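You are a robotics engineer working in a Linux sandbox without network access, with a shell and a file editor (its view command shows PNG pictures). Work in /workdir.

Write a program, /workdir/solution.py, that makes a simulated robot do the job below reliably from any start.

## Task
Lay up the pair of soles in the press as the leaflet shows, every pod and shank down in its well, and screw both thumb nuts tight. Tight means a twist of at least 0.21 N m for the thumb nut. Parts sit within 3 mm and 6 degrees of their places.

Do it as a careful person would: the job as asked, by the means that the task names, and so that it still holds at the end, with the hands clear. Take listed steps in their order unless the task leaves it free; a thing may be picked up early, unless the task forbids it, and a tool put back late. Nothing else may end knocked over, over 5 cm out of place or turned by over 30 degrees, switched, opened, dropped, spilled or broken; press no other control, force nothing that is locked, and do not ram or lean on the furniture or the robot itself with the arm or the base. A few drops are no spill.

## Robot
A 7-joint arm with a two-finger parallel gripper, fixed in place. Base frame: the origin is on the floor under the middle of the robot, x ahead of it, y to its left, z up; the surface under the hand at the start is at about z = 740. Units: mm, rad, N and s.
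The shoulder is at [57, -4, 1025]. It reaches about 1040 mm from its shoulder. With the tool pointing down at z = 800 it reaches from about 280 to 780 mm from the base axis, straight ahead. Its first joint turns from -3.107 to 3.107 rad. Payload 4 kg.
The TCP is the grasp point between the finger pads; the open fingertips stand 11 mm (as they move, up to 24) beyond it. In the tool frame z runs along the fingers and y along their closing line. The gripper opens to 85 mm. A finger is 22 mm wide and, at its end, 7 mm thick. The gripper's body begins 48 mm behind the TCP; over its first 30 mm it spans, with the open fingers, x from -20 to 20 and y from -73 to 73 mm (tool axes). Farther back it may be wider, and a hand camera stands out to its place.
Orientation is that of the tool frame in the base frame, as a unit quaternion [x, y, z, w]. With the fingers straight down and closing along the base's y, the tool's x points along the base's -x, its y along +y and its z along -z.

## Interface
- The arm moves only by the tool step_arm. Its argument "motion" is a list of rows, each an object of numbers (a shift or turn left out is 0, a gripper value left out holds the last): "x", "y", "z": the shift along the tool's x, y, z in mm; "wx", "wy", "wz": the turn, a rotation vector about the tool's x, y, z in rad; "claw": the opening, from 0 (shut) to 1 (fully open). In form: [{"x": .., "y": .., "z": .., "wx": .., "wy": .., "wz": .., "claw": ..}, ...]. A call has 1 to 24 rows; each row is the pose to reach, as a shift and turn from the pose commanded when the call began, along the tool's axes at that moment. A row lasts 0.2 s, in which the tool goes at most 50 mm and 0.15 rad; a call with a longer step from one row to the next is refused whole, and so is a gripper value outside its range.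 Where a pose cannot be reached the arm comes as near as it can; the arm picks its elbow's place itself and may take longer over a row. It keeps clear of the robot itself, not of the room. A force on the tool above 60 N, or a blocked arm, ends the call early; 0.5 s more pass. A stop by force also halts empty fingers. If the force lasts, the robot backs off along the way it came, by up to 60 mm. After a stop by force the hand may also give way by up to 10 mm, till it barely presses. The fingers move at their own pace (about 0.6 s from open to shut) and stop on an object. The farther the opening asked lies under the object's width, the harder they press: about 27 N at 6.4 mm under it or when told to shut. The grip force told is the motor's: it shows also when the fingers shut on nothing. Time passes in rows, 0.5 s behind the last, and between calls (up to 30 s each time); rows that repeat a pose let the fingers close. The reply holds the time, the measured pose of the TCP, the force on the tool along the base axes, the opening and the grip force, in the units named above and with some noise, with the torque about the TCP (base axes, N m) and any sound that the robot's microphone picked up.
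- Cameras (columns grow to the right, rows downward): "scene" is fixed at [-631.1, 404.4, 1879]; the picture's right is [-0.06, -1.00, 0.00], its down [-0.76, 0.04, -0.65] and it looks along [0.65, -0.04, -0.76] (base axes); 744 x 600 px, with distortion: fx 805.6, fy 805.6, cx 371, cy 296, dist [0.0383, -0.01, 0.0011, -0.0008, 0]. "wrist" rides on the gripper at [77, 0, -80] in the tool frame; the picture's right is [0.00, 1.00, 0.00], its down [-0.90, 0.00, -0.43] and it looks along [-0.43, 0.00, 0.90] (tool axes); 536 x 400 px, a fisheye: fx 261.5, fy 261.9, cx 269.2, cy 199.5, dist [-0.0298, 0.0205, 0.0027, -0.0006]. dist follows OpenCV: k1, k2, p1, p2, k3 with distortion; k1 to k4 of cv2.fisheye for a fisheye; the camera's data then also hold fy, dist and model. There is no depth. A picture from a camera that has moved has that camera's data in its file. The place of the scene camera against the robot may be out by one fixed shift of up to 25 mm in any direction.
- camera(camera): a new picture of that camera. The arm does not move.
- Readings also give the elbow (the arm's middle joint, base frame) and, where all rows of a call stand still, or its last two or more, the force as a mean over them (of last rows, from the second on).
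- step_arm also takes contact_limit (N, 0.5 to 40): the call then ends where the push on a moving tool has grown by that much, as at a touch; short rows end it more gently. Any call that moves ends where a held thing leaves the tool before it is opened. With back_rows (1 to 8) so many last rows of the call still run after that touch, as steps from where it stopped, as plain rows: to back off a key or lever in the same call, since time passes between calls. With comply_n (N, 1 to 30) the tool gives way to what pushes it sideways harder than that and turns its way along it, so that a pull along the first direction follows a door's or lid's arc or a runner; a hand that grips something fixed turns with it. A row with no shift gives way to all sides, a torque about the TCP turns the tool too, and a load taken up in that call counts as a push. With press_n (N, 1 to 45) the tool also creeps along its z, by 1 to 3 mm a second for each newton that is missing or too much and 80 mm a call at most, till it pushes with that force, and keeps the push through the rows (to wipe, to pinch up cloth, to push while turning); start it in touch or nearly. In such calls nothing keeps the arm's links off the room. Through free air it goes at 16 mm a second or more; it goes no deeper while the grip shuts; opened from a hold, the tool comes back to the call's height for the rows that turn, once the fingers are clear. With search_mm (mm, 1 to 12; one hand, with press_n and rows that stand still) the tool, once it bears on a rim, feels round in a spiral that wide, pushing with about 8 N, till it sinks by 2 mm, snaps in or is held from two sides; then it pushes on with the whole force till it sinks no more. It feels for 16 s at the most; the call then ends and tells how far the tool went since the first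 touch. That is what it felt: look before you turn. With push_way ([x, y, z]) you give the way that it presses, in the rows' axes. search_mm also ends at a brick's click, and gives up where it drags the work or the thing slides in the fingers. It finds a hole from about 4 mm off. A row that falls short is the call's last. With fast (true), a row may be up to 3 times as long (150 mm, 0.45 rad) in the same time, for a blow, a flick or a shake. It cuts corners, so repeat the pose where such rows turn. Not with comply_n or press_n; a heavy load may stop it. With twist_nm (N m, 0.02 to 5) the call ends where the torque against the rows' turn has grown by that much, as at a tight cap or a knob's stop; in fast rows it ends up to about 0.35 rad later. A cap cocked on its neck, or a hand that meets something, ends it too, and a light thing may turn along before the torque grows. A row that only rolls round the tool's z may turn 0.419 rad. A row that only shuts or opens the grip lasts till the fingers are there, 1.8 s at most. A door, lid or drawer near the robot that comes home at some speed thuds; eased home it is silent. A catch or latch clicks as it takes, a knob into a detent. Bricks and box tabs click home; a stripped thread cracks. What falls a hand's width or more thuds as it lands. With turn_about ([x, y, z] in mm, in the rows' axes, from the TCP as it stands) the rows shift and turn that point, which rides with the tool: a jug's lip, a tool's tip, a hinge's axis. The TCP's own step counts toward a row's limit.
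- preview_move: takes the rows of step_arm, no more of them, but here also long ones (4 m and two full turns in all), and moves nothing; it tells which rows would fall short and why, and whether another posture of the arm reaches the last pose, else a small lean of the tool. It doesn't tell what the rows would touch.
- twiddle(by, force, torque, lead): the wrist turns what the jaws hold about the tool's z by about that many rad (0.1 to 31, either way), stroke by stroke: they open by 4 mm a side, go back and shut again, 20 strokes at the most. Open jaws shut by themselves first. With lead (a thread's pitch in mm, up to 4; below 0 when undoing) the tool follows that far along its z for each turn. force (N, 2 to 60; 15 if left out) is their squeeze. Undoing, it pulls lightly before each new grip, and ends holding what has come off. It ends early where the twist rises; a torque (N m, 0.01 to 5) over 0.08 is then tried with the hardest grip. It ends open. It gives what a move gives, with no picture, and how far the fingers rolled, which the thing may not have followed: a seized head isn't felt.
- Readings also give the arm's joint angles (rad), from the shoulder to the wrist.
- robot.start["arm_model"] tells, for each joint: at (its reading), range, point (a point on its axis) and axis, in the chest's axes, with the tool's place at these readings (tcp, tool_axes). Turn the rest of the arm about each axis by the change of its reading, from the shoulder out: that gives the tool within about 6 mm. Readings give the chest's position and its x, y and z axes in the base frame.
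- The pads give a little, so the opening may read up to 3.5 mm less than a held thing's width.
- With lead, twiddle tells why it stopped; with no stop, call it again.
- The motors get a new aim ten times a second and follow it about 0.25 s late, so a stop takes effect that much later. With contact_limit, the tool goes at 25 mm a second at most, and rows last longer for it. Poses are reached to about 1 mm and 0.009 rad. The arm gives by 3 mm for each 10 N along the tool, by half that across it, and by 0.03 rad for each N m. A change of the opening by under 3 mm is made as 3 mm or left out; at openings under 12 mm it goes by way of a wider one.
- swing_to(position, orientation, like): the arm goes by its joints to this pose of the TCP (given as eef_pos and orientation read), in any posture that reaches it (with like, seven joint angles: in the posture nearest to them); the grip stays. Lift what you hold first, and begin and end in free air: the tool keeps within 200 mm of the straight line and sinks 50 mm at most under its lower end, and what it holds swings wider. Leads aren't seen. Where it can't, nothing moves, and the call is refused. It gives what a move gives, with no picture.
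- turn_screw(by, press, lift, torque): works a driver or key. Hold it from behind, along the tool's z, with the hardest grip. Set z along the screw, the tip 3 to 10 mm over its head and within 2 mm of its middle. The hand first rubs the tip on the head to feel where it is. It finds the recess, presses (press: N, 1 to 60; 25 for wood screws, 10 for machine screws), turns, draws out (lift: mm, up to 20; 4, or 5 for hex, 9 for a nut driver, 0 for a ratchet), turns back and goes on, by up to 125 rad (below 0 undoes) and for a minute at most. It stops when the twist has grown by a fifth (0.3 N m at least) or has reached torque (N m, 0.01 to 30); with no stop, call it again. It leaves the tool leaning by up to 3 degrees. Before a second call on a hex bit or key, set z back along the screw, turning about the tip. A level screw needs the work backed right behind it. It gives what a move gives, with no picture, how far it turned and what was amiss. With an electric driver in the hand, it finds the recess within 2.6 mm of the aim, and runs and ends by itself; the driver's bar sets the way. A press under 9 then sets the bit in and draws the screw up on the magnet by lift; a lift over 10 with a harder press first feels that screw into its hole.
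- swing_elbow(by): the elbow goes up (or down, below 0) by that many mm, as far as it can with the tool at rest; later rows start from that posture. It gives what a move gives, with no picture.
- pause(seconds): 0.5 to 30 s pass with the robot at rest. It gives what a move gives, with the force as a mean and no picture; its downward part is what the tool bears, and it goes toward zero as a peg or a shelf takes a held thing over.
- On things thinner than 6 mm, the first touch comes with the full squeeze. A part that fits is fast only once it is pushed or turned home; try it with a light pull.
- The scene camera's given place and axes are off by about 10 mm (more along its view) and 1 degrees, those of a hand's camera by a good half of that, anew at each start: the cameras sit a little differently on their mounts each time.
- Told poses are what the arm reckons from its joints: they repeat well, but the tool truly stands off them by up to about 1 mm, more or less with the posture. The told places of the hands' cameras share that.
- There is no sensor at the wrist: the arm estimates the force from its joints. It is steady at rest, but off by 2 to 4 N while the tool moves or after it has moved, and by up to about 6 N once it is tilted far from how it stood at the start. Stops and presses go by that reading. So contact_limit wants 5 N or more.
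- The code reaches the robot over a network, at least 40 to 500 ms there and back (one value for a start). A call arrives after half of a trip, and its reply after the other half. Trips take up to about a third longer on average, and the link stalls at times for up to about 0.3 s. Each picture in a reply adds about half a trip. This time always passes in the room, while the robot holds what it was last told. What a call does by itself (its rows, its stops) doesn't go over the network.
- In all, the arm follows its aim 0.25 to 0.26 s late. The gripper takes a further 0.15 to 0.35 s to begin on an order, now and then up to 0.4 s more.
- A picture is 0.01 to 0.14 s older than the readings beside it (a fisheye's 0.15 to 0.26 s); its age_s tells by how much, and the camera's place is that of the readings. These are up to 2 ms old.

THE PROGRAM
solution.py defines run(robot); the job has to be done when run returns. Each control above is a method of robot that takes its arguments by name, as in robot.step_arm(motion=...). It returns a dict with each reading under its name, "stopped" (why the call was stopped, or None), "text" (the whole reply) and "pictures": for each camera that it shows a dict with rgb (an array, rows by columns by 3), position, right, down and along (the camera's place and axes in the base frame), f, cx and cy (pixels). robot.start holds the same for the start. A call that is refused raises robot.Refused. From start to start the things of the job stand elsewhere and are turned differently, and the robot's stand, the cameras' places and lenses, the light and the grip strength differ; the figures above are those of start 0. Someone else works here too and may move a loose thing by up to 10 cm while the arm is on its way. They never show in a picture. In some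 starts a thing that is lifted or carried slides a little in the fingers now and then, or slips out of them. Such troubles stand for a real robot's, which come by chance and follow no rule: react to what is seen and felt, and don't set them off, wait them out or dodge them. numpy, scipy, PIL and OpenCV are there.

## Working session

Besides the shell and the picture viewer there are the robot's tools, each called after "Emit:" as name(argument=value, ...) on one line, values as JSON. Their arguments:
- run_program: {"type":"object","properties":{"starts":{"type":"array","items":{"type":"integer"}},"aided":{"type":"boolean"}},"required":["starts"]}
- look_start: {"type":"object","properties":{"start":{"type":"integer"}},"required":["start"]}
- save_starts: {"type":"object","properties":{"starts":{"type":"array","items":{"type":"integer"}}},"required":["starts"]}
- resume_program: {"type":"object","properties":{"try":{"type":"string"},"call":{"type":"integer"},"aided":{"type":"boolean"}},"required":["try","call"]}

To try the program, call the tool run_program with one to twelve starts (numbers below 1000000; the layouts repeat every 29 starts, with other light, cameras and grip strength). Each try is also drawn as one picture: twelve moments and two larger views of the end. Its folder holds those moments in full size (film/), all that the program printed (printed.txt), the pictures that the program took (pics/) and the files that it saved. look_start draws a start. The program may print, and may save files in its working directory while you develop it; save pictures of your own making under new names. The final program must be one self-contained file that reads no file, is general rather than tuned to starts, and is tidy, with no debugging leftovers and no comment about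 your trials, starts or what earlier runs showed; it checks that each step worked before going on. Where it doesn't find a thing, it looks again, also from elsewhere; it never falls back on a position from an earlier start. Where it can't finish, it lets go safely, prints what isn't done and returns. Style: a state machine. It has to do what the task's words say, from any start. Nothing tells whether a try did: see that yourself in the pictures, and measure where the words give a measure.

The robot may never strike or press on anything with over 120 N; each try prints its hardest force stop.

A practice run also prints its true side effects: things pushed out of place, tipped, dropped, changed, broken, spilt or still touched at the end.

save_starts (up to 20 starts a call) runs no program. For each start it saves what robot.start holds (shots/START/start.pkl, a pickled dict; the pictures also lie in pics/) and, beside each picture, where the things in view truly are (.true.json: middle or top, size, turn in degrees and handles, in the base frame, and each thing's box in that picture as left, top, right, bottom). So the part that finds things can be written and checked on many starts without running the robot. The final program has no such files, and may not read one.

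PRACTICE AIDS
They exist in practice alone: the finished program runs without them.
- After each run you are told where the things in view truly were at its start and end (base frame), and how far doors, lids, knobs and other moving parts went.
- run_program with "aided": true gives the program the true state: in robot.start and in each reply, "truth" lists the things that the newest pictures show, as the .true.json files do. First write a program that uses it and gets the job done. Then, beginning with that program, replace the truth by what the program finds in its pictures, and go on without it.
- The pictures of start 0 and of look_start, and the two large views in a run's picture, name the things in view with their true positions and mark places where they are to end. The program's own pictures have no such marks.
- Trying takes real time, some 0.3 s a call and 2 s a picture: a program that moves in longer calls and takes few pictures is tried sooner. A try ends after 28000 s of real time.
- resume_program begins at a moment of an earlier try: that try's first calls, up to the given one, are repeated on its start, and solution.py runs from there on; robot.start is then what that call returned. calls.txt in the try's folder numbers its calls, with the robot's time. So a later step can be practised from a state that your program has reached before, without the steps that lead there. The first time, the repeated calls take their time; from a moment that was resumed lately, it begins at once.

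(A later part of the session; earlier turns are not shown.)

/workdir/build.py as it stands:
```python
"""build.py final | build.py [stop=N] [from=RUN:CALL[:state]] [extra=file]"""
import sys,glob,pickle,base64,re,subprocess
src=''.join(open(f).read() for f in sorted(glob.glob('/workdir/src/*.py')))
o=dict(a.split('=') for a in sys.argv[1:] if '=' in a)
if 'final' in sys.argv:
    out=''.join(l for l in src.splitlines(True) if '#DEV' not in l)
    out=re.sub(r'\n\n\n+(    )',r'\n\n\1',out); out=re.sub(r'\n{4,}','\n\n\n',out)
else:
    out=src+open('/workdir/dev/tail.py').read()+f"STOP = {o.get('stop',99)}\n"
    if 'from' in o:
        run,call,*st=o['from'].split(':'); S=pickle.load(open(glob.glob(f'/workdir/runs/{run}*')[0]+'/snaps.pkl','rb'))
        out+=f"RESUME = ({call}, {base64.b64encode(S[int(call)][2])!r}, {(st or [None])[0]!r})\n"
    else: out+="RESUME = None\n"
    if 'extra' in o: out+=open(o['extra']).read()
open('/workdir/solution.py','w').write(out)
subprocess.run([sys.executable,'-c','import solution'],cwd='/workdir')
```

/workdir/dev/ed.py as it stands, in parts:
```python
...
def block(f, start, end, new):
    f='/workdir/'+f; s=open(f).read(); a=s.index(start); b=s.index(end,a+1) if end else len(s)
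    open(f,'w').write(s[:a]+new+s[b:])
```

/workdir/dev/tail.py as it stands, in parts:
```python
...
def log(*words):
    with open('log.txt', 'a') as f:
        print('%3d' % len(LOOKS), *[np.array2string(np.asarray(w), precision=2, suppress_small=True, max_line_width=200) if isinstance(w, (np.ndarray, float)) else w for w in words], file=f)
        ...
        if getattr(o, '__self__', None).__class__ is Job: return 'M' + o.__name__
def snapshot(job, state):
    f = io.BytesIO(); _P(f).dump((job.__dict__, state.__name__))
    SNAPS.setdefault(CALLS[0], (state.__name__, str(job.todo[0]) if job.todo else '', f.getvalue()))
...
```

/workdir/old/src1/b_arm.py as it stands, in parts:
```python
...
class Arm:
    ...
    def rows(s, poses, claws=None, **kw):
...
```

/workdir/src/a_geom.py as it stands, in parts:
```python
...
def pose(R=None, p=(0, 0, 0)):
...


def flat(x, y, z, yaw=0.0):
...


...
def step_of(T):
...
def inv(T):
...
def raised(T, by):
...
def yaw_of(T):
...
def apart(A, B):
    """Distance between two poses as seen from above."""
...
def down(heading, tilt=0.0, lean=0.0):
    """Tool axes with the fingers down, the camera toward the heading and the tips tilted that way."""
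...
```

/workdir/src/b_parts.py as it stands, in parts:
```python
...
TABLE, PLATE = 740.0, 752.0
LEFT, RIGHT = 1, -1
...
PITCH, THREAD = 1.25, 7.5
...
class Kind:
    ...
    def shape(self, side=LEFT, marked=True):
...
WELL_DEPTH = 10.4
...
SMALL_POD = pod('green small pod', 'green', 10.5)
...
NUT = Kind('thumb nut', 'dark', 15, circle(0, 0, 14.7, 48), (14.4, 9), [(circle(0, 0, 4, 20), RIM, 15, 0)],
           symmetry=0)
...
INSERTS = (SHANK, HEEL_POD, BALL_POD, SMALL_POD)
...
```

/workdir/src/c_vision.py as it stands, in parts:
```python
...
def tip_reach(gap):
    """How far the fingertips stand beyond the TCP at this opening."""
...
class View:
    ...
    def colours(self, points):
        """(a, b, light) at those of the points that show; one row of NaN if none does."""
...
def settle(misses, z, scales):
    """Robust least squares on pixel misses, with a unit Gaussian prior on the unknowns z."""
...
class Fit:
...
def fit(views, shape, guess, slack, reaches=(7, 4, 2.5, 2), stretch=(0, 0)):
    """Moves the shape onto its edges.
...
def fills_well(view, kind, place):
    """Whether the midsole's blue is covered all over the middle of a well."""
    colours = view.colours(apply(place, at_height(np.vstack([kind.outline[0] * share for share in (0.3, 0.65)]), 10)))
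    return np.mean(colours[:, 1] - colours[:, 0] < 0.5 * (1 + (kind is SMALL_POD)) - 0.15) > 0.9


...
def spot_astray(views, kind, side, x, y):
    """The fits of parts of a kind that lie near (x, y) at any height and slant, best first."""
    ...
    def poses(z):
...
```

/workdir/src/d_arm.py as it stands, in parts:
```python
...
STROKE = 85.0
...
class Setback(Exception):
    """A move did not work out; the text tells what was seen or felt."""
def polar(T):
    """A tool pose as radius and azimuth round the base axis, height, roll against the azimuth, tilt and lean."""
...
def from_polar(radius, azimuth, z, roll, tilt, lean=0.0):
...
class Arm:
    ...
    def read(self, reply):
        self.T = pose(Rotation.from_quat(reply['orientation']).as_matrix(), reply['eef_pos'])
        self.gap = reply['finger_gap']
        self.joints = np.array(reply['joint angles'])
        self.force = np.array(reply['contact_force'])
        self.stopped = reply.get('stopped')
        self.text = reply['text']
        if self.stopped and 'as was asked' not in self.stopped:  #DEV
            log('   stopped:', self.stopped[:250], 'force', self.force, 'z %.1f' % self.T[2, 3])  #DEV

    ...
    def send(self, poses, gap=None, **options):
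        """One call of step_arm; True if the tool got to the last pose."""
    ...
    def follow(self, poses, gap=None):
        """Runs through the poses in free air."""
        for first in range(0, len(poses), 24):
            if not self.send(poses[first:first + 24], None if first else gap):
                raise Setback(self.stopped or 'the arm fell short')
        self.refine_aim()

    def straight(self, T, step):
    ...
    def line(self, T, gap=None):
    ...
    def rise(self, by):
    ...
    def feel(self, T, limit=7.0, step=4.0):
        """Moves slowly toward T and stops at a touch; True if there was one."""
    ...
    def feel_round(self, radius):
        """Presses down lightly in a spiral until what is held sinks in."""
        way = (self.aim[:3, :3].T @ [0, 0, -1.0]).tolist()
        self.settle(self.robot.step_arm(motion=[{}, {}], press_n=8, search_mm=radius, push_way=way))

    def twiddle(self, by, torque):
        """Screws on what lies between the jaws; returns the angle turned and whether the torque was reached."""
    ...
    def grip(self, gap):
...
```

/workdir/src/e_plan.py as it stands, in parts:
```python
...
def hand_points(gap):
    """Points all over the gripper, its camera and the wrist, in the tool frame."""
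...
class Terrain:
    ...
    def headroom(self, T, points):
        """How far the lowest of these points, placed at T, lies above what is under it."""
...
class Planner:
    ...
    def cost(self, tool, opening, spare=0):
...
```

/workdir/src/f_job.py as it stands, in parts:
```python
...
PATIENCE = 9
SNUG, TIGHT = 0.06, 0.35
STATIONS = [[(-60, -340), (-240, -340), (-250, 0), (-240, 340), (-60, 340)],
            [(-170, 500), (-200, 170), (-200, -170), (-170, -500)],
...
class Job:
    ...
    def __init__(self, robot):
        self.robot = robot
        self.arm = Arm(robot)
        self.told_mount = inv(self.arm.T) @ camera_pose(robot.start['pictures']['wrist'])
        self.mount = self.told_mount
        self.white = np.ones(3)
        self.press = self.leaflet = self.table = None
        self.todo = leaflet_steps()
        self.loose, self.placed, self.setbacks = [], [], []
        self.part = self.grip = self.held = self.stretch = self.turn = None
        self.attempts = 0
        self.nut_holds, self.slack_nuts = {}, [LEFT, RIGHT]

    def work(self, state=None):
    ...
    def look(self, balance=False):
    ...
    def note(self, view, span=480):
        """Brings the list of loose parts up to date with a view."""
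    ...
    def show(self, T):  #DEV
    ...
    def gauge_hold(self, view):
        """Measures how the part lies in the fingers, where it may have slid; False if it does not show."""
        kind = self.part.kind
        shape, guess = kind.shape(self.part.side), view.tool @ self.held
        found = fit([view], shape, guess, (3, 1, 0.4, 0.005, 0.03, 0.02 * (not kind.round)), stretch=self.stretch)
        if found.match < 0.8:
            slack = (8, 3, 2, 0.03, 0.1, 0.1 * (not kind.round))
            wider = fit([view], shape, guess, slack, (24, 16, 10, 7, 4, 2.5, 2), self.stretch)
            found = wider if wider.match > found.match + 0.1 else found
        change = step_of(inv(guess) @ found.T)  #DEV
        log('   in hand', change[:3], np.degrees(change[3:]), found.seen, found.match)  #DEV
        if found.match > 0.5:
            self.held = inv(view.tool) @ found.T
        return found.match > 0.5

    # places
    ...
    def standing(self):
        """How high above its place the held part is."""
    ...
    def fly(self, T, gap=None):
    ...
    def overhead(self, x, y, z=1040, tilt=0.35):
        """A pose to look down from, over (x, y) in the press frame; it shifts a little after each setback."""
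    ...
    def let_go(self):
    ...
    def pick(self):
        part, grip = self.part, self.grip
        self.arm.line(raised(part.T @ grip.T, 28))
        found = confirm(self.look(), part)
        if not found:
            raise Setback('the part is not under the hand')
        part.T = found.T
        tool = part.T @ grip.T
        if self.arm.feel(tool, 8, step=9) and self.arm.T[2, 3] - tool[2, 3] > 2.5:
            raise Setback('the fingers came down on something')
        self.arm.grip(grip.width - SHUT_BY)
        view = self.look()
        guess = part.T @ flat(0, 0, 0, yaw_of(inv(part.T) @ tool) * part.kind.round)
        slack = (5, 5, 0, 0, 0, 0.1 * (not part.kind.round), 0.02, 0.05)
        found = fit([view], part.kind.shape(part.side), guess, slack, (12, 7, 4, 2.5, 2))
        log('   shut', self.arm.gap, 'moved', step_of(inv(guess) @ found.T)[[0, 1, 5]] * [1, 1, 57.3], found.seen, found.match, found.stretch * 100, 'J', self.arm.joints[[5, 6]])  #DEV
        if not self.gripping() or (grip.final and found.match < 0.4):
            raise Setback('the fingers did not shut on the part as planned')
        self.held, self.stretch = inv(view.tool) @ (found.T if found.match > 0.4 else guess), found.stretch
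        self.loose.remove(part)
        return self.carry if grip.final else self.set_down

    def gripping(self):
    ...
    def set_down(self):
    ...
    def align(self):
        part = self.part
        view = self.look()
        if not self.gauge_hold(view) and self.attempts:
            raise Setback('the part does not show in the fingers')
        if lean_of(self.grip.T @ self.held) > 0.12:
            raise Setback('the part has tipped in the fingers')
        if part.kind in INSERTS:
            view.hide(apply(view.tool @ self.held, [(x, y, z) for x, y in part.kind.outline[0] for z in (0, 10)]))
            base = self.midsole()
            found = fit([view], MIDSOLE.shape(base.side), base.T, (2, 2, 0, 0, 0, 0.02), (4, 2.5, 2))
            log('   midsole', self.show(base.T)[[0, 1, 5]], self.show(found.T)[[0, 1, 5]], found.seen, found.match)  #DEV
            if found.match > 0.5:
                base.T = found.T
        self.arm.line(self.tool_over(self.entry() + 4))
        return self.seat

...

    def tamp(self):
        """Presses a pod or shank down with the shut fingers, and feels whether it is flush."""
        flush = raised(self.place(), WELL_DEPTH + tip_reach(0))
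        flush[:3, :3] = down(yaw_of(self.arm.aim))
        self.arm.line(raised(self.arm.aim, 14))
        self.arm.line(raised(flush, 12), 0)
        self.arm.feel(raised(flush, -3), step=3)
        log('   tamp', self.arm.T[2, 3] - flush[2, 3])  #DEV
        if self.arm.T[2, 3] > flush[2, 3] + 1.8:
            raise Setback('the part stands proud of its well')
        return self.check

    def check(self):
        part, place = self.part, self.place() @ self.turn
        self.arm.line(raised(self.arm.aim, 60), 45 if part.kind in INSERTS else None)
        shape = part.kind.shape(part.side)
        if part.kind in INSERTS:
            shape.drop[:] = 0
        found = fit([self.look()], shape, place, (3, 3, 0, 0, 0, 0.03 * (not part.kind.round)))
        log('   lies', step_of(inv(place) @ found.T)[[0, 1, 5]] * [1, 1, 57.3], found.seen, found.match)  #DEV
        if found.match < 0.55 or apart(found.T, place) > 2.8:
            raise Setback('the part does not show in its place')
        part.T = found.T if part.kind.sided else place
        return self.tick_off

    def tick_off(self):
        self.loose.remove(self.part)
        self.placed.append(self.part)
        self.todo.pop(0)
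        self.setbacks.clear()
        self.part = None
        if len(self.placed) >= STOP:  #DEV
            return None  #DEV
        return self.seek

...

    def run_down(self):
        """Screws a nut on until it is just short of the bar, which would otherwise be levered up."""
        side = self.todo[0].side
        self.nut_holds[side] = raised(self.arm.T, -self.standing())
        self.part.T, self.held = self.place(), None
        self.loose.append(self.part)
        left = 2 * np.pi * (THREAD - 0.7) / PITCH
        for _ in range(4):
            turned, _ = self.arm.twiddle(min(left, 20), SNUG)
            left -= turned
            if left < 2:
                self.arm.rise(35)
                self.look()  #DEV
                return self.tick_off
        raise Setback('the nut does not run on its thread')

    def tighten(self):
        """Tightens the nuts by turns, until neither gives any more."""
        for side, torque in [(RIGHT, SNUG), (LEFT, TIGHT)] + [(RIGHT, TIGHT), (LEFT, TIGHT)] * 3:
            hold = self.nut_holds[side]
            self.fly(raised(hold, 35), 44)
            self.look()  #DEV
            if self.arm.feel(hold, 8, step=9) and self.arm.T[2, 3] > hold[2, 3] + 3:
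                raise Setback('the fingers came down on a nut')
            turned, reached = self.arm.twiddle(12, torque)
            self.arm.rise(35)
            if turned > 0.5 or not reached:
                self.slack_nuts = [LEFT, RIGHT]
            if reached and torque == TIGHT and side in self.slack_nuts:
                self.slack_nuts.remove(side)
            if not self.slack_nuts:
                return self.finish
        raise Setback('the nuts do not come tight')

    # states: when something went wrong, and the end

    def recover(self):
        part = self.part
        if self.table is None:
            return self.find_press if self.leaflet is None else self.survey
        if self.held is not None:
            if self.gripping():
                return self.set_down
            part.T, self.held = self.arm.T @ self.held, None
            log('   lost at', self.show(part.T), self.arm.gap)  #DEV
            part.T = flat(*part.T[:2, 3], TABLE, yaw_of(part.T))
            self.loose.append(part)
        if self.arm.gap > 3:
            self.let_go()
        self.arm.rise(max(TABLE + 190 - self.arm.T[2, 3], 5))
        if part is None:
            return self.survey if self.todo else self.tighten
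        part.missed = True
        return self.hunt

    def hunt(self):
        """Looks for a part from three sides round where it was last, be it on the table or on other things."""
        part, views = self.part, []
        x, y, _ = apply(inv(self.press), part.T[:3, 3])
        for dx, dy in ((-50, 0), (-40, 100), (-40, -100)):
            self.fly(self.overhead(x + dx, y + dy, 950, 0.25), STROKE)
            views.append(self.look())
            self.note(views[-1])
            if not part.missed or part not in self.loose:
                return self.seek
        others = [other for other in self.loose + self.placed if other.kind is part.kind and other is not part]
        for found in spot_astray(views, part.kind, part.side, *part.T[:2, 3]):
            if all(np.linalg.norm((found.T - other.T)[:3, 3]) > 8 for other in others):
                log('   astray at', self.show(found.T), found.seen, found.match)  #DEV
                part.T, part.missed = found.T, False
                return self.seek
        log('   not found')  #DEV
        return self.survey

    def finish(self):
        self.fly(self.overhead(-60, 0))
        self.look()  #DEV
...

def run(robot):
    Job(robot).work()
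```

```bash
cd /workdir; python - <<'E'
from dev.ed import *
sub('src/c_vision.py',
"    return np.mean(colours[:, 1] - colours[:, 0] < 0.5 * (1 + (kind is SMALL_POD)) - 0.15) > 0.9",
"    return np.mean(colours[:, 1] < 0.45) > 0.85")

sub('src/d_arm.py',
"""            if not self.send(poses[first:first + 24], None if first else gap):
                raise Setback(self.stopped or 'the arm fell short')
""",
"""            rows = poses[first:first + 24]
            there = self.send(rows, None if first else gap)
            if not there and (self.stopped or apart(self.T, rows[-1]) > 20 or not self.send(self.straight(rows[-1], 35))):
                raise Setback(self.stopped or 'the arm fell short')
""",
"""        self.settle(self.robot.step_arm(motion=[{}, {}], press_n=8, search_mm=radius, push_way=way))
""",
"""        self.settle(self.robot.step_arm(motion=[{}, {}], press_n=8, search_mm=radius, push_way=way))
        self.doubt *= 100
""")

F='src/f_job.py'
sub(F,"SNUG, TIGHT = 0.06, 0.35\n","SNUG, TIGHT, PROOF = 0.06, 0.3, 0.255\n",
"        self.nut_holds, self.slack_nuts = {}, [LEFT, RIGHT]\n",
"        self.nut_holds = {}\n        self.twists = [(RIGHT, SNUG), (LEFT, TIGHT), (RIGHT, TIGHT), (LEFT, PROOF)]\n",
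"""            slack = (8, 3, 2, 0.03, 0.1, 0.1 * (not kind.round))
""","""            slack = (8, 1, 0.4, 0.005, 0.03, 0) if kind.round else (8, 3, 2, 0.03, 0.1, 0.1)
""",
'''where it may have slid; False if it does not show."""''','''where it may have slid."""''',
"""            self.held = inv(view.tool) @ found.T
        return found.match > 0.5
""","""            self.held = inv(view.tool) @ found.T
""",
"""        if not self.gauge_hold(view) and self.attempts:
            raise Setback('the part does not show in the fingers')
""","""        self.gauge_hold(view)
""")
block(F,"    def tamp(self):","    def tick_off(self):",'''    def tamp(self):
        """Presses a pod or shank down with the shut fingers, and feels whether it is flush."""
        flush = raised(self.place(), WELL_DEPTH + tip_reach(0))
        flush[:3, :3] = down(yaw_of(self.place() @ self.turn @ inv(self.grip.T if self.held is None else self.held)))
        self.fly(raised(flush, 14), 0)
        self.arm.feel(raised(flush, -3), step=3)
        if self.arm.T[2, 3] > flush[2, 3] + 1.8:
            self.arm.feel_round(2)
        log('   tamp', self.arm.T[2, 3] - flush[2, 3])  #DEV
        if self.arm.T[2, 3] > flush[2, 3] + 1.8:
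            raise Setback('the part stands proud of its well')
        return self.check

    def check(self):
        """Looks whether the part lies in its place."""
        part, place = self.part, self.place() @ self.turn
        self.arm.line(raised(self.arm.aim, 35 if part.kind is NUT else 60), 45 if part.kind.size < 60 else None)
        view = self.look()
        if part.kind in INSERTS:
            there = fills_well(view, part.kind, place)
        else:
            slack = (1, 1, 4, 0, 0, 0) if part.kind is NUT else (3, 3, 0, 0, 0, 0.03)
            found = fit([view], part.kind.shape(part.side), place, slack)
            log('   lies', step_of(inv(place) @ found.T)[[0, 1, 2, 5]] * [1, 1, 1, 57.3], found.seen, found.match)  #DEV
            there = found.match > (0.4 if part.kind is NUT else 0.55) and apart(found.T, place) < 3
            place = found.T if part.kind.sided else place
        if not there:
            raise Setback('the part does not show in its place')
        part.T = place
        return self.tick_off

''')
block(F,"    def run_down(self):","    # states: when something",'''    def run_down(self):
        """Screws a nut on until it is just short of the bar, which would otherwise be levered up."""
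        self.nut_holds[self.todo[0].side] = raised(self.arm.T, -self.standing())
        self.part.T, self.held = self.place(), None
        self.loose.append(self.part)
        left = 2 * np.pi * (THREAD - 0.7) / PITCH
        for _ in range(5):
            turned, _ = self.arm.twiddle(min(left, 20), SNUG)
            left -= turned
            if left < 2:
                return self.check
        raise Setback('the nut does not run on its thread')

    def tighten(self):
        """Tightens the nuts by turns, until neither gives any more."""
        side, torque = self.twists[0]
        hold = self.nut_holds[side]
        self.fly(raised(hold, 35), 44)
        self.look()  #DEV
        if self.arm.feel(hold, 8, step=9) and self.arm.T[2, 3] > hold[2, 3] + 3:
            raise Setback('the fingers came down on a nut')
        turned, reached = self.arm.twiddle(8, torque)
        self.arm.rise(35)
        if not reached:
            self.twists[0] = side, min(torque, PROOF)
            raise Setback('a nut does not come tight')
        self.twists.pop(0)
        if not self.twists and turned > 1 and len(self.setbacks) < 3:
            self.twists.append((-side, PROOF))
            raise Setback('a nut had slackened')
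        return self.tighten if self.twists else self.finish

''')
block(F,"    def recover(self):","def run(robot)",'''    def recover(self):
        """Gets the hand empty and clear, then goes on by looking."""
        part = self.part
        if self.table is None:
            return self.find_press if self.leaflet is None else self.survey
        if self.held is not None and self.gripping():
            return self.set_down
        if self.held is not None:
            lost, self.held = self.arm.T @ self.held, None
            log('   lost at', self.show(lost), self.arm.gap)  #DEV
            part.T = flat(*lost[:2, 3], TABLE, yaw_of(lost))
            self.loose.append(part)
        self.withdraw()
        if part is None:
            return self.survey if self.todo else self.tighten
        part.missed = True
        return self.hunt

    def withdraw(self):
        if self.arm.gap > 3:
            self.let_go()
        self.arm.rise(max(TABLE + 190 - self.arm.T[2, 3], 5))

    def viewpoint(self, T, roll):
        """A free pose from which the camera sees T, rolled about the tool's axis."""
        distance, azimuth = polar(T)[:2]
        planner = self.planner()
        for radius in np.clip(distance - np.arange(0, 200, 30), 290, 630):
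            tool = from_polar(radius, azimuth, TABLE + 210, 0, np.arctan2(distance - radius, 300)) @ flat(0, 0, 0, roll)
            if planner.wide.headroom(tool, hand_points(STROKE)) > 20:
                break
        return tool

    def hunt(self):
        """Looks for a part from three sides round where it was last, be it on the table or on other things."""
        part, views = self.part, []
        for roll in np.array([0, 1.3, -1.3]) + 0.3 * np.sin(2.4 * (len(self.setbacks) - 1)):
            self.fly(self.viewpoint(part.T, roll), STROKE)
            views.append(self.look())
            self.note(views[-1])
            if not part.missed or part not in self.loose:
                return self.seek
        others = [other for other in self.loose + self.placed if other.kind is part.kind and other is not part]
        strays = [found.T for found in spot_astray(views, part.kind, part.side, *part.T[:2, 3])
                  if all(np.linalg.norm((found.T - other.T)[:3, 3]) > 8 for other in others)]
        log('   astray at' if strays else '   not found', *map(self.show, strays[:3]))  #DEV
        filled = part.kind in INSERTS and all(fills_well(view, part.kind, self.place()) for view in views)
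        if filled and not (strays and apart(strays[0], self.place()) > 4):
            return self.tamp
        if not strays:
            return self.survey
        part.T, part.missed = strays[0], False
        return self.seek

    def finish(self):
        self.fly(self.overhead(-60, 0))
        self.look()  #DEV
        print('Done: the soles are laid up and both nuts are tight.')

    def give_up(self):
        try:
            if self.held is not None and self.gripping():
                self.set_down()
        except (Setback, self.robot.Refused):
            pass
        try:
            self.withdraw()
        except (Setback, self.robot.Refused):
            pass
        undone = [str(step) for step in self.todo] + ['tightening the nuts']
        print(f'Stopped, as {self.setbacks[-1]}. Not done: {", ".join(undone)}.')


''')
sub('dev/tail.py',"""def snapshot(job, state):
""","""import time
BEGAN = time.time()
def snapshot(job, state):
    if time.time() - BEGAN > 3000:
        raise RuntimeError('real time is up')
""")
E
grep -n "def tamp" -A8 src/f_job.py
```

```text
345:    def tamp(self):
346-        """Presses a pod or shank down with the shut fingers, and feels whether it is flush."""
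347-        flush = raised(self.place(), WELL_DEPTH + tip_reach(0))
348-        flush[:3, :3] = down(yaw_of(self.place() @ self.turn @ inv(self.grip.T if self.held is None else self.held)))
349-        self.fly(raised(flush, 14), 0)
350-        self.arm.feel(raised(flush, -3), step=3)
351-        if self.arm.T[2, 3] > flush[2, 3] + 1.8:
352-            self.arm.feel_round(2)
353-        log('   tamp', self.arm.T[2, 3] - flush[2, 3])  #DEV
```

```bash
cd /workdir; python - <<'E'
from dev.ed import *
F='src/f_job.py'
sub(F,"""        flush[:3, :3] = down(yaw_of(self.place() @ self.turn @ inv(self.grip.T if self.held is None else self.held)))
        self.fly(raised(flush, 14), 0)
""","""        flush[:3, :3] = down(yaw_of(self.arm.aim))
        self.arm.rise(14)
        self.arm.line(raised(flush, 12), 0)
""",
"""        if filled and not (strays and apart(strays[0], self.place()) > 4):
            return self.tamp
""","""        if filled and not (strays and 4 < apart(strays[0], self.place()) < part.kind.size):
            return self.revisit
""",
"""    def finish(self):
""","""    def revisit(self):
        \"\"\"Goes over a well whose part turned out to lie in it.\"\"\"
        self.part.T, self.part.missed, self.turn = self.place(), False, np.eye(4)
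        planner, point = self.planner(), raised(self.place(), WELL_DEPTH + tip_reach(0) + 3)[:3, 3]
        tool = min((pose(down(heading), point) for heading in np.radians(range(0, 360, 15))),
                   key=lambda tool: planner.cost(tool, 0))
        self.fly(raised(tool, 10), 0)
        return self.tamp

    def finish(self):
""",
"""        self.twists.pop(0)
        if not self.twists and turned > 1 and len(self.setbacks) < 3:
            self.twists.append((-side, PROOF))
            raise Setback('a nut had slackened')
        return self.tighten if self.twists else self.finish
""","""        self.twists.pop(0)
        settled = torque == PROOF and turned < 0.5 and len(self.twists) < 3
        return self.tighten if self.twists and not settled else self.finish
""",
"(RIGHT, TIGHT), (LEFT, PROOF)]","(RIGHT, TIGHT), (LEFT, PROOF), (RIGHT, PROOF), (LEFT, PROOF)]",
"""            there = found.match > (0.4 if part.kind is NUT else 0.55) and apart(found.T, place) < 3
""","""            least, leeway = (0.4, 4.5) if part.kind is NUT else (0.55, 3.0)
            there = found.match > least and np.linalg.norm((found.T - place)[:3, 3]) < leeway
""",
"""        log('   shut', self.arm.gap,""","""        log('   shut', self.arm.gap, self.arm.squeeze,""")
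sub('src/d_arm.py',"        self.text = reply['text']\n","        self.text = reply['text']  #DEV\n        self.squeeze = reply['gripper_force']  #DEV\n")
E
python build.py
```

```text
(no output)
```

Emit:
run_program(starts=[0,2,3,5,6,8,9,13,17,22,25,27])

```text
start 0: the program ran to its end; ended at 1224 s after 420 calls; force stops 0; side effects: none; picture: runs/022_start0/film.png
truly, at the start (base frame, mm): left outsole middle [288.0, 581.0, 744.0], turned -45.0 degrees; left midsole middle [662.0, 228.0, 748.0], turned -45.0 degrees; left press board middle [141.0, 810.0, 752.0], turned -40.0 degrees; yellow heel pod middle [34.0, 524.0, 745.0], turned -134.0 degrees; red ball pod middle [132.0, 456.0, 745.0], turned 34.0 degrees; green small pod middle [-90.0, 656.0, 745.0], turned 18.0 degrees; green small pod middle [7.0, 583.0, 745.0], turned -65.0 degrees; white arch shank middle [41.0, 631.0, 745.0], turned -162.0 degrees; right outsole middle [599.0, 312.0, 744.0], turned -47.0 degrees; right midsole middle [241.0, 705.0, 748.0], turned -60.0 degrees; right press board middle [776.0, 159.0, 752.0], turned -35.0 degrees; yellow heel pod middle [425.0, 153.0, 745.0], turned 95.0 degrees; red ball pod middle [579.0, 36.0, 745.0], turned -38.0 degrees; green small pod middle [489.0, 132.0, 745.0], turned 27.0 degrees; green small pod middle [508.0, 87.0, 745.0], turned -53.0 degrees; white arch shank middle [729.0, -28.0, 745.0], turned -9.0 degrees
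truly, at the end (base frame, mm): left outsole middle [392.0, 462.0, 756.0], turned -45.0 degrees; left midsole middle [392.0, 462.0, 768.0], turned -45.0 degrees; left press board middle [391.0, 462.0, 789.0], turned -45.0 degrees; right outsole middle [469.0, 384.0, 756.0], turned -45.0 degrees; right midsole middle [469.0, 384.0, 768.0], turned -44.0 degrees; right press board middle [470.0, 384.0, 789.0], turned -45.0 degrees; red clamp bar middle [425.0, 417.0, 807.0], turned -45.0 degrees; thumb nut middle [341.0, 502.0, 819.0], turned -28.0 degrees; thumb nut middle [509.0, 334.0, 819.0], turned -147.0 degrees; leaflet middle [702.0, 544.0, 873.0], turned -44.0 degrees
Done: the soles are laid up and both nuts are tight.

start 2: the program ran to its end; ended at 1201 s after 427 calls; force stops 0; side effects: none; picture: runs/022_start2/film.png
truly, at the start (base frame, mm): left outsole middle [325.0, 533.0, 744.0], turned -43.0 degrees; left midsole middle [727.0, 184.0, 748.0], turned -45.0 degrees; left press board middle [136.0, 748.0, 752.0], turned 112.0 degrees; yellow heel pod middle [160.0, 422.0, 745.0], turned -75.0 degrees; red ball pod middle [101.0, 461.0, 745.0], turned -56.0 degrees; green small pod middle [23.0, 542.0, 745.0], turned 157.0 degrees; green small pod middle [41.0, 599.0, 745.0], turned -3.0 degrees; white arch shank middle [114.0, 538.0, 745.0], turned 136.0 degrees; right outsole middle [616.0, 247.0, 744.0], turned -47.0 degrees; right midsole middle [237.0, 637.0, 748.0], turned 127.0 degrees; right press board middle [880.0, 126.0, 752.0], turned 100.0 degrees; yellow heel pod middle [500.0, 91.0, 745.0], turned -79.0 degrees; red ball pod middle [757.0, -82.0, 745.0], turned 104.0 degrees; green small pod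 middle [492.0, 171.0, 745.0], turned -12.0 degrees; green small pod middle [610.0, -56.0, 745.0], turned 58.0 degrees; white arch shank middle [534.0, 42.0, 745.0], turned -53.0 degrees
truly, at the end (base frame, mm): left outsole middle [428.0, 427.0, 756.0], turned -45.0 degrees; left midsole middle [427.0, 429.0, 768.0], turned -45.0 degrees; left press board middle [427.0, 427.0, 789.0], turned -44.0 degrees; right outsole middle [505.0, 350.0, 756.0], turned -44.0 degrees; right midsole middle [504.0, 350.0, 768.0], turned -45.0 degrees; right press board middle [505.0, 351.0, 789.0], turned -45.0 degrees; red clamp bar middle [460.0, 383.0, 807.0], turned -45.0 degrees; thumb nut middle [376.0, 467.0, 819.0], turned -81.0 degrees; thumb nut middle [544.0, 299.0, 819.0], turned 103.0 degrees; leaflet middle [625.0, 574.0, 873.0], turned -44.0 degrees
Done: the soles are laid up and both nuts are tight.

start 3: the program ran to its end; ended at 1308 s after 425 calls; force stops 0; side effects: none; picture: runs/022_start3/film.png
truly, at the start (base frame, mm): left outsole middle [545.0, 213.0, 744.0], turned -89.0 degrees; left midsole middle [695.0, -312.0, 748.0], turned 91.0 degrees; left press board middle [604.0, 421.0, 752.0], turned -90.0 degrees; yellow heel pod middle [420.0, 320.0, 745.0], turned 5.0 degrees; red ball pod middle [480.0, 537.0, 745.0], turned -132.0 degrees; green small pod middle [437.0, 389.0, 745.0], turned 86.0 degrees; green small pod middle [386.0, 223.0, 745.0], turned -160.0 degrees; white arch shank middle [580.0, 506.0, 745.0], turned 112.0 degrees; right outsole middle [610.0, -211.0, 744.0], turned -92.0 degrees; right midsole middle [665.0, 318.0, 748.0], turned -85.0 degrees; right press board middle [784.0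, -490.0, 752.0], turned 149.0 degrees; yellow heel pod middle [479.0, -499.0, 745.0], turned -62.0 degrees; red ball pod middle [594.0, -395.0, 745.0], turned -64.0 degrees; green small pod middle [471.0, -245.0, 745.0], turned 92.0 degrees; green small pod middle [444.0, -145.0, 745.0], turned -116.0 degrees; white arch shank middle [647.0, -457.0, 745.0], turned -36.0 degrees
truly, at the end (base frame, mm): left outsole middle [604.0, 51.0, 756.0], turned -90.0 degrees; left midsole middle [604.0, 51.0, 768.0], turned -90.0 degrees; left press board middle [603.0, 50.0, 789.0], turned -90.0 degrees; right outsole middle [604.0, -60.0, 756.0], turned -90.0 degrees; right midsole middle [604.0, -60.0, 768.0], turned -90.0 degrees; right press board middle [605.0, -59.0, 789.0], turned -90.0 degrees; red clamp bar middle [596.0, -5.0, 807.0], turned -90.0 degrees; thumb nut middle [596.0, 114.0, 819.0], turned 25.0 degrees; thumb nut middle [596.0, -124.0, 819.0], turned -111.0 degrees; leaflet middle [872.0, 17.0, 873.0], turned -101.0 degrees
Done: the soles are laid up and both nuts are tight.

start 5: the program ran to its end; ended at 1193 s after 412 calls; force stops 0; side effects: none; picture: runs/022_start5/film.png
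truly, at the start (base frame, mm): left outsole middle [546.0, 363.0, 744.0], turned -90.0 degrees; left midsole middle [556.0, -179.0, 748.0], turned -90.0 degrees; left press board middle [641.0, 642.0, 752.0], turned -1.0 degrees; yellow heel pod middle [373.0, 326.0, 745.0], turned 96.0 degrees; red ball pod middle [490.0, 536.0, 745.0], turned 0.0 degrees; green small pod middle [321.0, 519.0, 745.0], turned -79.0 degrees; green small pod middle [389.0, 691.0, 745.0], turned -137.0 degrees; white arch shank middle [443.0, 595.0, 745.0], turned -21.0 degrees; right outsole middle [562.0, -64.0, 744.0], turned -88.0 degrees; right midsole middle [587.0, 462.0, 748.0], turned -89.0 degrees; right press board middle [680.0, -286.0, 752.0], turned -84.0 degrees; yellow heel pod middle [363.0, -275.0, 745.0], turned 35.0 degrees; red ball pod middle [505.0, -365.0, 745.0], turned -132.0 degrees; green small pod middle [398.0, -111.0, 745.0], turned -151.0 degrees; green small pod middle [388.0, -389.0, 745.0], turned 138.0 degrees; white arch shank middle [364.0, -158.0, 745.0], turned 79.0 degrees
truly, at the end (base frame, mm): left outsole middle [555.0, 200.0, 756.0], turned -90.0 degrees; left midsole middle [555.0, 200.0, 768.0], turned -90.0 degrees; left press board middle [553.0, 201.0, 789.0], turned -90.0 degrees; right outsole middle [555.0, 91.0, 756.0], turned -90.0 degrees; right midsole middle [555.0, 90.0, 768.0], turned -90.0 degrees; right press board middle [554.0, 89.0, 789.0], turned -90.0 degrees; red clamp bar middle [547.0, 146.0, 807.0], turned -90.0 degrees; thumb nut middle [546.0, 264.0, 819.0], turned -108.0 degrees; thumb nut middle [546.0, 26.0, 819.0], turned 74.0 degrees; leaflet middle [868.0, 131.0, 873.0], turned -93.0 degrees
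Done: the soles are laid up and both nuts are tight.

start 6: the program ran to its end; ended at 1127 s after 379 calls; force stops 0; side effects: none; picture: runs/022_start6/film.png
truly, at the start (base frame, mm): left outsole middle [606.0, 263.0, 744.0], turned -109.0 degrees; left midsole middle [510.0, -274.0, 748.0], turned -91.0 degrees; left press board middle [485.0, 562.0, 752.0], turned 60.0 degrees; yellow heel pod middle [400.0, 261.0, 745.0], turned -155.0 degrees; red ball pod middle [354.0, 329.0, 745.0], turned 58.0 degrees; green small pod middle [273.0, 264.0, 745.0], turned -57.0 degrees; green small pod middle [292.0, 412.0, 745.0], turned -173.0 degrees; white arch shank middle [318.0, 565.0, 745.0], turned -153.0 degrees; right outsole middle [489.0, -157.0, 744.0], turned -93.0 degrees; right midsole middle [428.0, 412.0, 748.0], turned 88.0 degrees; right press board middle [412.0, -438.0, 752.0], turned 179.0 degrees; yellow heel pod middle [312.0, -518.0, 745.0], turned 164.0 degrees; red ball pod middle [619.0, -388.0, 745.0], turned -47.0 degrees; green small pod middle [519.0, -360.0, 745.0], turned 44.0 degrees; green small pod middle [304.0, -405.0, 745.0], turned -165.0 degrees; white arch shank middle [303.0, -265.0, 745.0], turned -171.0 degrees
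truly, at the end (base frame, mm): left outsole middle [504.0, 100.0, 756.0], turned -90.0 degrees; left midsole middle [503.0, 100.0, 768.0], turned -91.0 degrees; left press board middle [504.0, 99.0, 789.0], turned -90.0 degrees; right outsole middle [503.0, -10.0, 756.0], turned -90.0 degrees; right midsole middle [503.0, -10.0, 768.0], turned -90.0 degrees; right press board middle [504.0, -11.0, 789.0], turned -90.0 degrees; red clamp bar middle [496.0, 44.0, 807.0], turned 90.0 degrees; thumb nut middle [496.0, 164.0, 819.0], turned -72.0 degrees; thumb nut middle [496.0, -74.0, 819.0], turned -94.0 degrees; leaflet middle [776.0, -58.0, 873.0], turned -94.0 degrees
Done: the soles are laid up and both nuts are tight.

start 8: the program ran to its end; ended at 1029 s after 370 calls; force stops 0; side effects: none; picture: runs/022_start8/film.png
truly, at the start (base frame, mm): left outsole middle [288.0, 563.0, 744.0], turned -43.0 degrees; left midsole middle [675.0, 202.0, 748.0], turned -44.0 degrees; left press board middle [54.0, 708.0, 752.0], turned 92.0 degrees; yellow heel pod middle [85.0, 539.0, 745.0], turned -54.0 degrees; red ball pod middle [149.0, 419.0, 745.0], turned 173.0 degrees; green small pod middle [100.0, 439.0, 745.0], turned -38.0 degrees; green small pod middle [188.0, 455.0, 745.0], turned 162.0 degrees; white arch shank middle [-15.0, 570.0, 745.0], turned -140.0 degrees; right outsole middle [540.0, 251.0, 744.0], turned -58.0 degrees; right midsole middle [325.0, 828.0, 748.0], turned -108.0 degrees; right press board middle [742.0, 117.0, 752.0], turned -46.0 degrees; yellow heel pod middle [546.0, 71.0, 745.0], turned -150.0 degrees; red ball pod middle [844.0, 29.0, 745.0], turned 120.0 degrees; green small pod middle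 [710.0, -27.0, 745.0], turned -48.0 degrees; green small pod middle [416.0, 121.0, 745.0], turned 103.0 degrees; white arch shank middle [761.0, 17.0, 745.0], turned 91.0 degrees
truly, at the end (base frame, mm): left outsole middle [391.0, 462.0, 756.0], turned -45.0 degrees; left midsole middle [391.0, 463.0, 768.0], turned -45.0 degrees; left press board middle [-33.0, 695.0, 752.0], turned 95.0 degrees; yellow heel pod middle [85.0, 539.0, 745.0], turned -54.0 degrees; red ball pod middle [149.0, 419.0, 745.0], turned 173.0 degrees; green small pod middle [100.0, 439.0, 745.0], turned -38.0 degrees; green small pod middle [188.0, 455.0, 745.0], turned 162.0 degrees; white arch shank middle [-15.0, 570.0, 745.0], turned -140.0 degrees; right outsole middle [469.0, 385.0, 756.0], turned -45.0 degrees; right midsole middle [265.0, 537.0, 755.0], turned 100.0 degrees; right press board middle [742.0, 117.0, 752.0], turned -46.0 degrees; yellow heel pod middle [546.0, 71.0, 745.0], turned -150.0 degrees; red ball pod middle [844.0, 29.0, 745.0], turned 120.0 degrees; green small pod middle [710.0, -27.0, 745.0], turned -48.0 degrees; green small pod middle [416.0, 121.0, 745.0], turned 103.0 degrees; white arch shank middle [761.0, 17.0, 745.0], turned 91.0 degrees
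Stopped, as the part is not to be seen. Not done: midsole (right), shank (left), shank (right), yellow heel pod (left), yellow heel pod (right), red ball pod (left), red ball pod (right), green small pod (left), green small pod (right), green small pod (left), green small pod (right), press board (left), press board (right), bar, thumb nut (left), thumb nut (right), tightening the nuts.

start 9: the program ran to its end; ended at 149 s after 59 calls; force stops 0; side effects: none; picture: runs/022_start9/film.png
truly, at the start (base frame, mm): left outsole middle [388.0, 615.0, 744.0], turned 139.0 degrees; left midsole middle [720.0, 217.0, 748.0], turned -43.0 degrees; left press board middle [154.0, 790.0, 752.0], turned -161.0 degrees; yellow heel pod middle [168.0, 564.0, 745.0], turned -78.0 degrees; red ball pod middle [277.0, 506.0, 745.0], turned 19.0 degrees; green small pod middle [102.0, 639.0, 745.0], turned -92.0 degrees; green small pod middle [211.0, 462.0, 745.0], turned -82.0 degrees; white arch shank middle [82.0, 543.0, 745.0], turned 62.0 degrees; right outsole middle [655.0, 294.0, 744.0], turned -43.0 degrees; right midsole middle [306.0, 687.0, 748.0], turned -40.0 degrees; right press board middle [957.0, 209.0, 752.0], turned 103.0 degrees; yellow heel pod middle [508.0, 94.0, 745.0], turned -158.0 degrees; red ball pod middle [770.0, -29.0, 745.0], turned -47.0 degrees; green small pod middle [479.0, 250.0, 745.0], turned 43.0 degrees; green small pod middle [658.0, 47.0, 745.0], turned -79.0 degrees; white arch shank middle [730.0, 33.0, 745.0], turned -113.0 degrees
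truly, at the end (base frame, mm): left outsole middle [388.0, 615.0, 744.0], turned 139.0 degrees; left midsole middle [720.0, 217.0, 748.0], turned -43.0 degrees; left press board middle [154.0, 790.0, 752.0], turned -161.0 degrees; yellow heel pod middle [168.0, 564.0, 745.0], turned -78.0 degrees; red ball pod middle [277.0, 506.0, 745.0], turned 19.0 degrees; green small pod middle [102.0, 639.0, 745.0], turned -92.0 degrees; green small pod middle [211.0, 462.0, 745.0], turned -82.0 degrees; white arch shank middle [82.0, 543.0, 745.0], turned 62.0 degrees; right outsole middle [655.0, 294.0, 744.0], turned -43.0 degrees; right midsole middle [306.0, 687.0, 748.0], turned -40.0 degrees; right press board middle [957.0, 209.0, 752.0], turned 103.0 degrees; yellow heel pod middle [508.0, 94.0, 745.0], turned -158.0 degrees; red ball pod middle [770.0, -29.0, 745.0], turned -47.0 degrees; green small pod middle [479.0, 250.0, 745.0], turned 43.0 degrees; green small pod middle [658.0, 47.0, 745.0], turned -79.0 degrees; white arch shank middle [730.0, 33.0, 745.0], turned -113.0 degrees
Stopped, as the hand cannot get at it. Not done: outsole (left), outsole (right), midsole (left), midsole (right), shank (left), shank (right), yellow heel pod (left), yellow heel pod (right), red ball pod (left), red ball pod (right), green small pod (left), green small pod (right), green small pod (left), green small pod (right), press board (left), press board (right), bar, thumb nut (left), thumb nut (right), tightening the nuts.

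start 13: the program ran to its end; ended at 1230 s after 471 calls; force stops 0; side effects: none; picture: runs/022_start13/film.png
truly, at the start (base frame, mm): left outsole middle [600.0, 362.0, 744.0], turned -89.0 degrees; left midsole middle [678.0, -166.0, 748.0], turned 90.0 degrees; left press board middle [638.0, 584.0, 752.0], turned -92.0 degrees; yellow heel pod middle [430.0, 457.0, 745.0], turned 176.0 degrees; red ball pod middle [496.0, 581.0, 745.0], turned -19.0 degrees; green small pod middle [399.0, 647.0, 745.0], turned -117.0 degrees; green small pod middle [744.0, 671.0, 745.0], turned -150.0 degrees; white arch shank middle [414.0, 571.0, 745.0], turned -124.0 degrees; right outsole middle [557.0, -61.0, 744.0], turned -96.0 degrees; right midsole middle [587.0, 474.0, 748.0], turned -90.0 degrees; right press board middle [623.0, -350.0, 752.0], turned 139.0 degrees; yellow heel pod middle [395.0, -58.0, 745.0], turned -57.0 degrees; red ball pod middle [401.0, -275.0, 745.0], turned -66.0 degrees; green small pod middle [463.0, -311.0, 745.0], turned -76.0 degrees; green small pod middle [507.0, -198.0, 745.0], turned 95.0 degrees; white arch shank middle [408.0, -381.0, 745.0], turned 130.0 degrees
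truly, at the end (base frame, mm): left outsole middle [603.0, 200.0, 756.0], turned -90.0 degrees; left midsole middle [603.0, 201.0, 768.0], turned -90.0 degrees; left press board middle [603.0, 200.0, 789.0], turned -90.0 degrees; right outsole middle [604.0, 90.0, 756.0], turned -90.0 degrees; right midsole middle [604.0, 90.0, 768.0], turned -90.0 degrees; right press board middle [605.0, 89.0, 789.0], turned -90.0 degrees; red clamp bar middle [596.0, 145.0, 807.0], turned -90.0 degrees; thumb nut middle [596.0, 264.0, 819.0], turned 62.0 degrees; thumb nut middle [596.0, 26.0, 819.0], turned -145.0 degrees; leaflet middle [899.0, 143.0, 873.0], turned -82.0 degrees
Done: the soles are laid up and both nuts are tight.

start 17: the program ran to its end; ended at 1168 s after 393 calls; force stops 0; side effects: none; picture: runs/022_start17/film.png
truly, at the start (base frame, mm): left outsole middle [306.0, 595.0, 744.0], turned -42.0 degrees; left midsole middle [625.0, 167.0, 748.0], turned -46.0 degrees; left press board middle [85.0, 767.0, 752.0], turned 111.0 degrees; yellow heel pod middle [132.0, 432.0, 745.0], turned -142.0 degrees; red ball pod middle [163.0, 296.0, 745.0], turned -58.0 degrees; green small pod middle [4.0, 477.0, 745.0], turned -100.0 degrees; green small pod middle [183.0, 368.0, 745.0], turned -30.0 degrees; white arch shank middle [-31.0, 667.0, 745.0], turned -129.0 degrees; right outsole middle [533.0, 222.0, 744.0], turned -49.0 degrees; right midsole middle [139.0, 605.0, 748.0], turned -55.0 degrees; right press board middle [701.0, 91.0, 752.0], turned -46.0 degrees; yellow heel pod middle [462.0, 79.0, 745.0], turned 143.0 degrees; red ball pod middle [556.0, 31.0, 745.0], turned 57.0 degrees; green small pod middle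 [676.0, -52.0, 745.0], turned 98.0 degrees; green small pod middle [405.0, 106.0, 745.0], turned -73.0 degrees; white arch shank middle [870.0, 126.0, 745.0], turned -91.0 degrees
truly, at the end (base frame, mm): left outsole middle [356.0, 428.0, 756.0], turned -45.0 degrees; left midsole middle [355.0, 427.0, 768.0], turned -45.0 degrees; left press board middle [356.0, 429.0, 789.0], turned -45.0 degrees; right outsole middle [434.0, 351.0, 756.0], turned -45.0 degrees; right midsole middle [434.0, 350.0, 768.0], turned -45.0 degrees; right press board middle [434.0, 349.0, 789.0], turned -45.0 degrees; red clamp bar middle [389.0, 382.0, 807.0], turned 135.0 degrees; thumb nut middle [305.0, 467.0, 819.0], turned -76.0 degrees; thumb nut middle [474.0, 299.0, 819.0], turned -139.0 degrees; leaflet middle [572.0, 660.0, 873.0], turned -48.0 degrees
Done: the soles are laid up and both nuts are tight.

start 22: the program ran to its end; ended at 1309 s after 395 calls; force stops 0; side effects: none; picture: runs/022_start22/film.png
truly, at the start (base frame, mm): left outsole middle [511.0, 244.0, 744.0], turned 86.0 degrees; left midsole middle [592.0, -263.0, 748.0], turned -87.0 degrees; left press board middle [578.0, 496.0, 752.0], turned -93.0 degrees; yellow heel pod middle [351.0, 233.0, 745.0], turned 168.0 degrees; red ball pod middle [503.0, 574.0, 745.0], turned 93.0 degrees; green small pod middle [380.0, 491.0, 745.0], turned 167.0 degrees; green small pod middle [350.0, 580.0, 745.0], turned 81.0 degrees; white arch shank middle [395.0, 394.0, 745.0], turned -19.0 degrees; right outsole middle [528.0, -159.0, 744.0], turned -92.0 degrees; right midsole middle [559.0, 361.0, 748.0], turned -90.0 degrees; right press board middle [572.0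, -445.0, 752.0], turned 8.0 degrees; yellow heel pod middle [369.0, -331.0, 745.0], turned -171.0 degrees; red ball pod middle [345.0, -420.0, 745.0], turned 25.0 degrees; green small pod middle [341.0, -276.0, 745.0], turned -94.0 degrees; green small pod middle [434.0, -325.0, 745.0], turned -37.0 degrees; white arch shank middle [423.0, -438.0, 745.0], turned 140.0 degrees
truly, at the end (base frame, mm): left outsole middle [505.0, 101.0, 756.0], turned -90.0 degrees; left midsole middle [505.0, 101.0, 768.0], turned -90.0 degrees; left press board middle [504.0, 101.0, 789.0], turned -90.0 degrees; right outsole middle [504.0, -9.0, 756.0], turned -90.0 degrees; right midsole middle [505.0, -9.0, 768.0], turned -90.0 degrees; right press board middle [505.0, -10.0, 789.0], turned -90.0 degrees; red clamp bar middle [496.0, 45.0, 807.0], turned 90.0 degrees; thumb nut middle [496.0, 164.0, 819.0], turned 145.0 degrees; thumb nut middle [496.0, -74.0, 819.0], turned -156.0 degrees; leaflet middle [790.0, 38.0, 873.0], turned -91.0 degrees
Done: the soles are laid up and both nuts are tight.

start 25: the program ran to its end; ended at 1056 s after 376 calls; force stops 0; side effects: none; picture: runs/022_start25/film.png
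truly, at the start (base frame, mm): left outsole middle [573.0, 312.0, 744.0], turned -93.0 degrees; left midsole middle [493.0, -220.0, 748.0], turned -90.0 degrees; left press board middle [403.0, 591.0, 752.0], turned 174.0 degrees; yellow heel pod middle [336.0, 328.0, 745.0], turned -88.0 degrees; red ball pod middle [311.0, 596.0, 745.0], turned 158.0 degrees; green small pod middle [269.0, 93.0, 745.0], turned 169.0 degrees; green small pod middle [299.0, 470.0, 745.0], turned -33.0 degrees; white arch shank middle [407.0, 260.0, 745.0], turned -30.0 degrees; right outsole middle [626.0, -108.0, 744.0], turned -83.0 degrees; right midsole middle [520.0, 417.0, 748.0], turned -92.0 degrees; right press board middle [515.0, -348.0, 752.0], turned 96.0 degrees; yellow heel pod middle [380.0, -445.0, 745.0], turned -103.0 degrees; red ball pod middle [396.0, -115.0, 745.0], turned 55.0 degrees; green small pod middle [361.0, 64.0, 745.0], turned 94.0 degrees; green small pod middle [267.0, -341.0, 745.0], turned 174.0 degrees; white arch shank middle [333.0, -323.0, 745.0], turned -61.0 degrees
truly, at the end (base frame, mm): left outsole middle [503.0, 150.0, 756.0], turned -90.0 degrees; left midsole middle [504.0, 150.0, 768.0], turned -90.0 degrees; left press board middle [503.0, 149.0, 789.0], turned -90.0 degrees; right outsole middle [503.0, 40.0, 756.0], turned -90.0 degrees; right midsole middle [503.0, 40.0, 768.0], turned -90.0 degrees; right press board middle [503.0, 39.0, 789.0], turned -90.0 degrees; red clamp bar middle [496.0, 96.0, 807.0], turned -90.0 degrees; thumb nut middle [496.0, 214.0, 819.0], turned 72.0 degrees; thumb nut middle [496.0, -24.0, 819.0], turned -178.0 degrees; leaflet middle [824.0, 209.0, 873.0], turned -88.0 degrees
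Done: the soles are laid up and both nuts are tight.

start 27: the program ran to its end; ended at 1186 s after 407 calls; force stops 0; side effects: none; picture: runs/022_start27/film.png
truly, at the start (base frame, mm): left outsole middle [645.0, 306.0, 744.0], turned -94.0 degrees; left midsole middle [771.0, -232.0, 748.0], turned -105.0 degrees; left press board middle [682.0, 520.0, 752.0], turned -89.0 degrees; yellow heel pod middle [478.0, 336.0, 745.0], turned -55.0 degrees; red ball pod middle [440.0, 548.0, 745.0], turned -92.0 degrees; green small pod middle [548.0, 640.0, 745.0], turned -127.0 degrees; green small pod middle [710.0, 620.0, 745.0], turned 122.0 degrees; white arch shank middle [450.0, 466.0, 745.0], turned -73.0 degrees; right outsole middle [688.0, -105.0, 744.0], turned -91.0 degrees; right midsole middle [660.0, 414.0, 748.0], turned -89.0 degrees; right press board middle [650.0, -403.0, 752.0], turned 84.0 degrees; yellow heel pod middle [513.0, -303.0, 745.0], turned -116.0 degrees; red ball pod middle [429.0, -217.0, 745.0], turned 66.0 degrees; green small pod middle [468.0, -101.0, 745.0], turned 46.0 degrees; green small pod middle [433.0, -33.0, 745.0], turned 168.0 degrees; white arch shank middle [457.0, -383.0, 745.0], turned 178.0 degrees
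truly, at the end (base frame, mm): left outsole middle [654.0, 150.0, 756.0], turned -90.0 degrees; left midsole middle [655.0, 149.0, 768.0], turned -90.0 degrees; left press board middle [655.0, 150.0, 789.0], turned -90.0 degrees; right outsole middle [654.0, 41.0, 756.0], turned -90.0 degrees; right midsole middle [653.0, 39.0, 768.0], turned -90.0 degrees; right press board middle [654.0, 39.0, 789.0], turned -90.0 degrees; red clamp bar middle [646.0, 94.0, 807.0], turned -90.0 degrees; thumb nut middle [646.0, 214.0, 819.0], turned 28.0 degrees; thumb nut middle [646.0, -24.0, 819.0], turned 131.0 degrees; leaflet middle [897.0, 181.0, 873.0], turned -91.0 degrees
Done: the soles are laid up and both nuts are tight.
```

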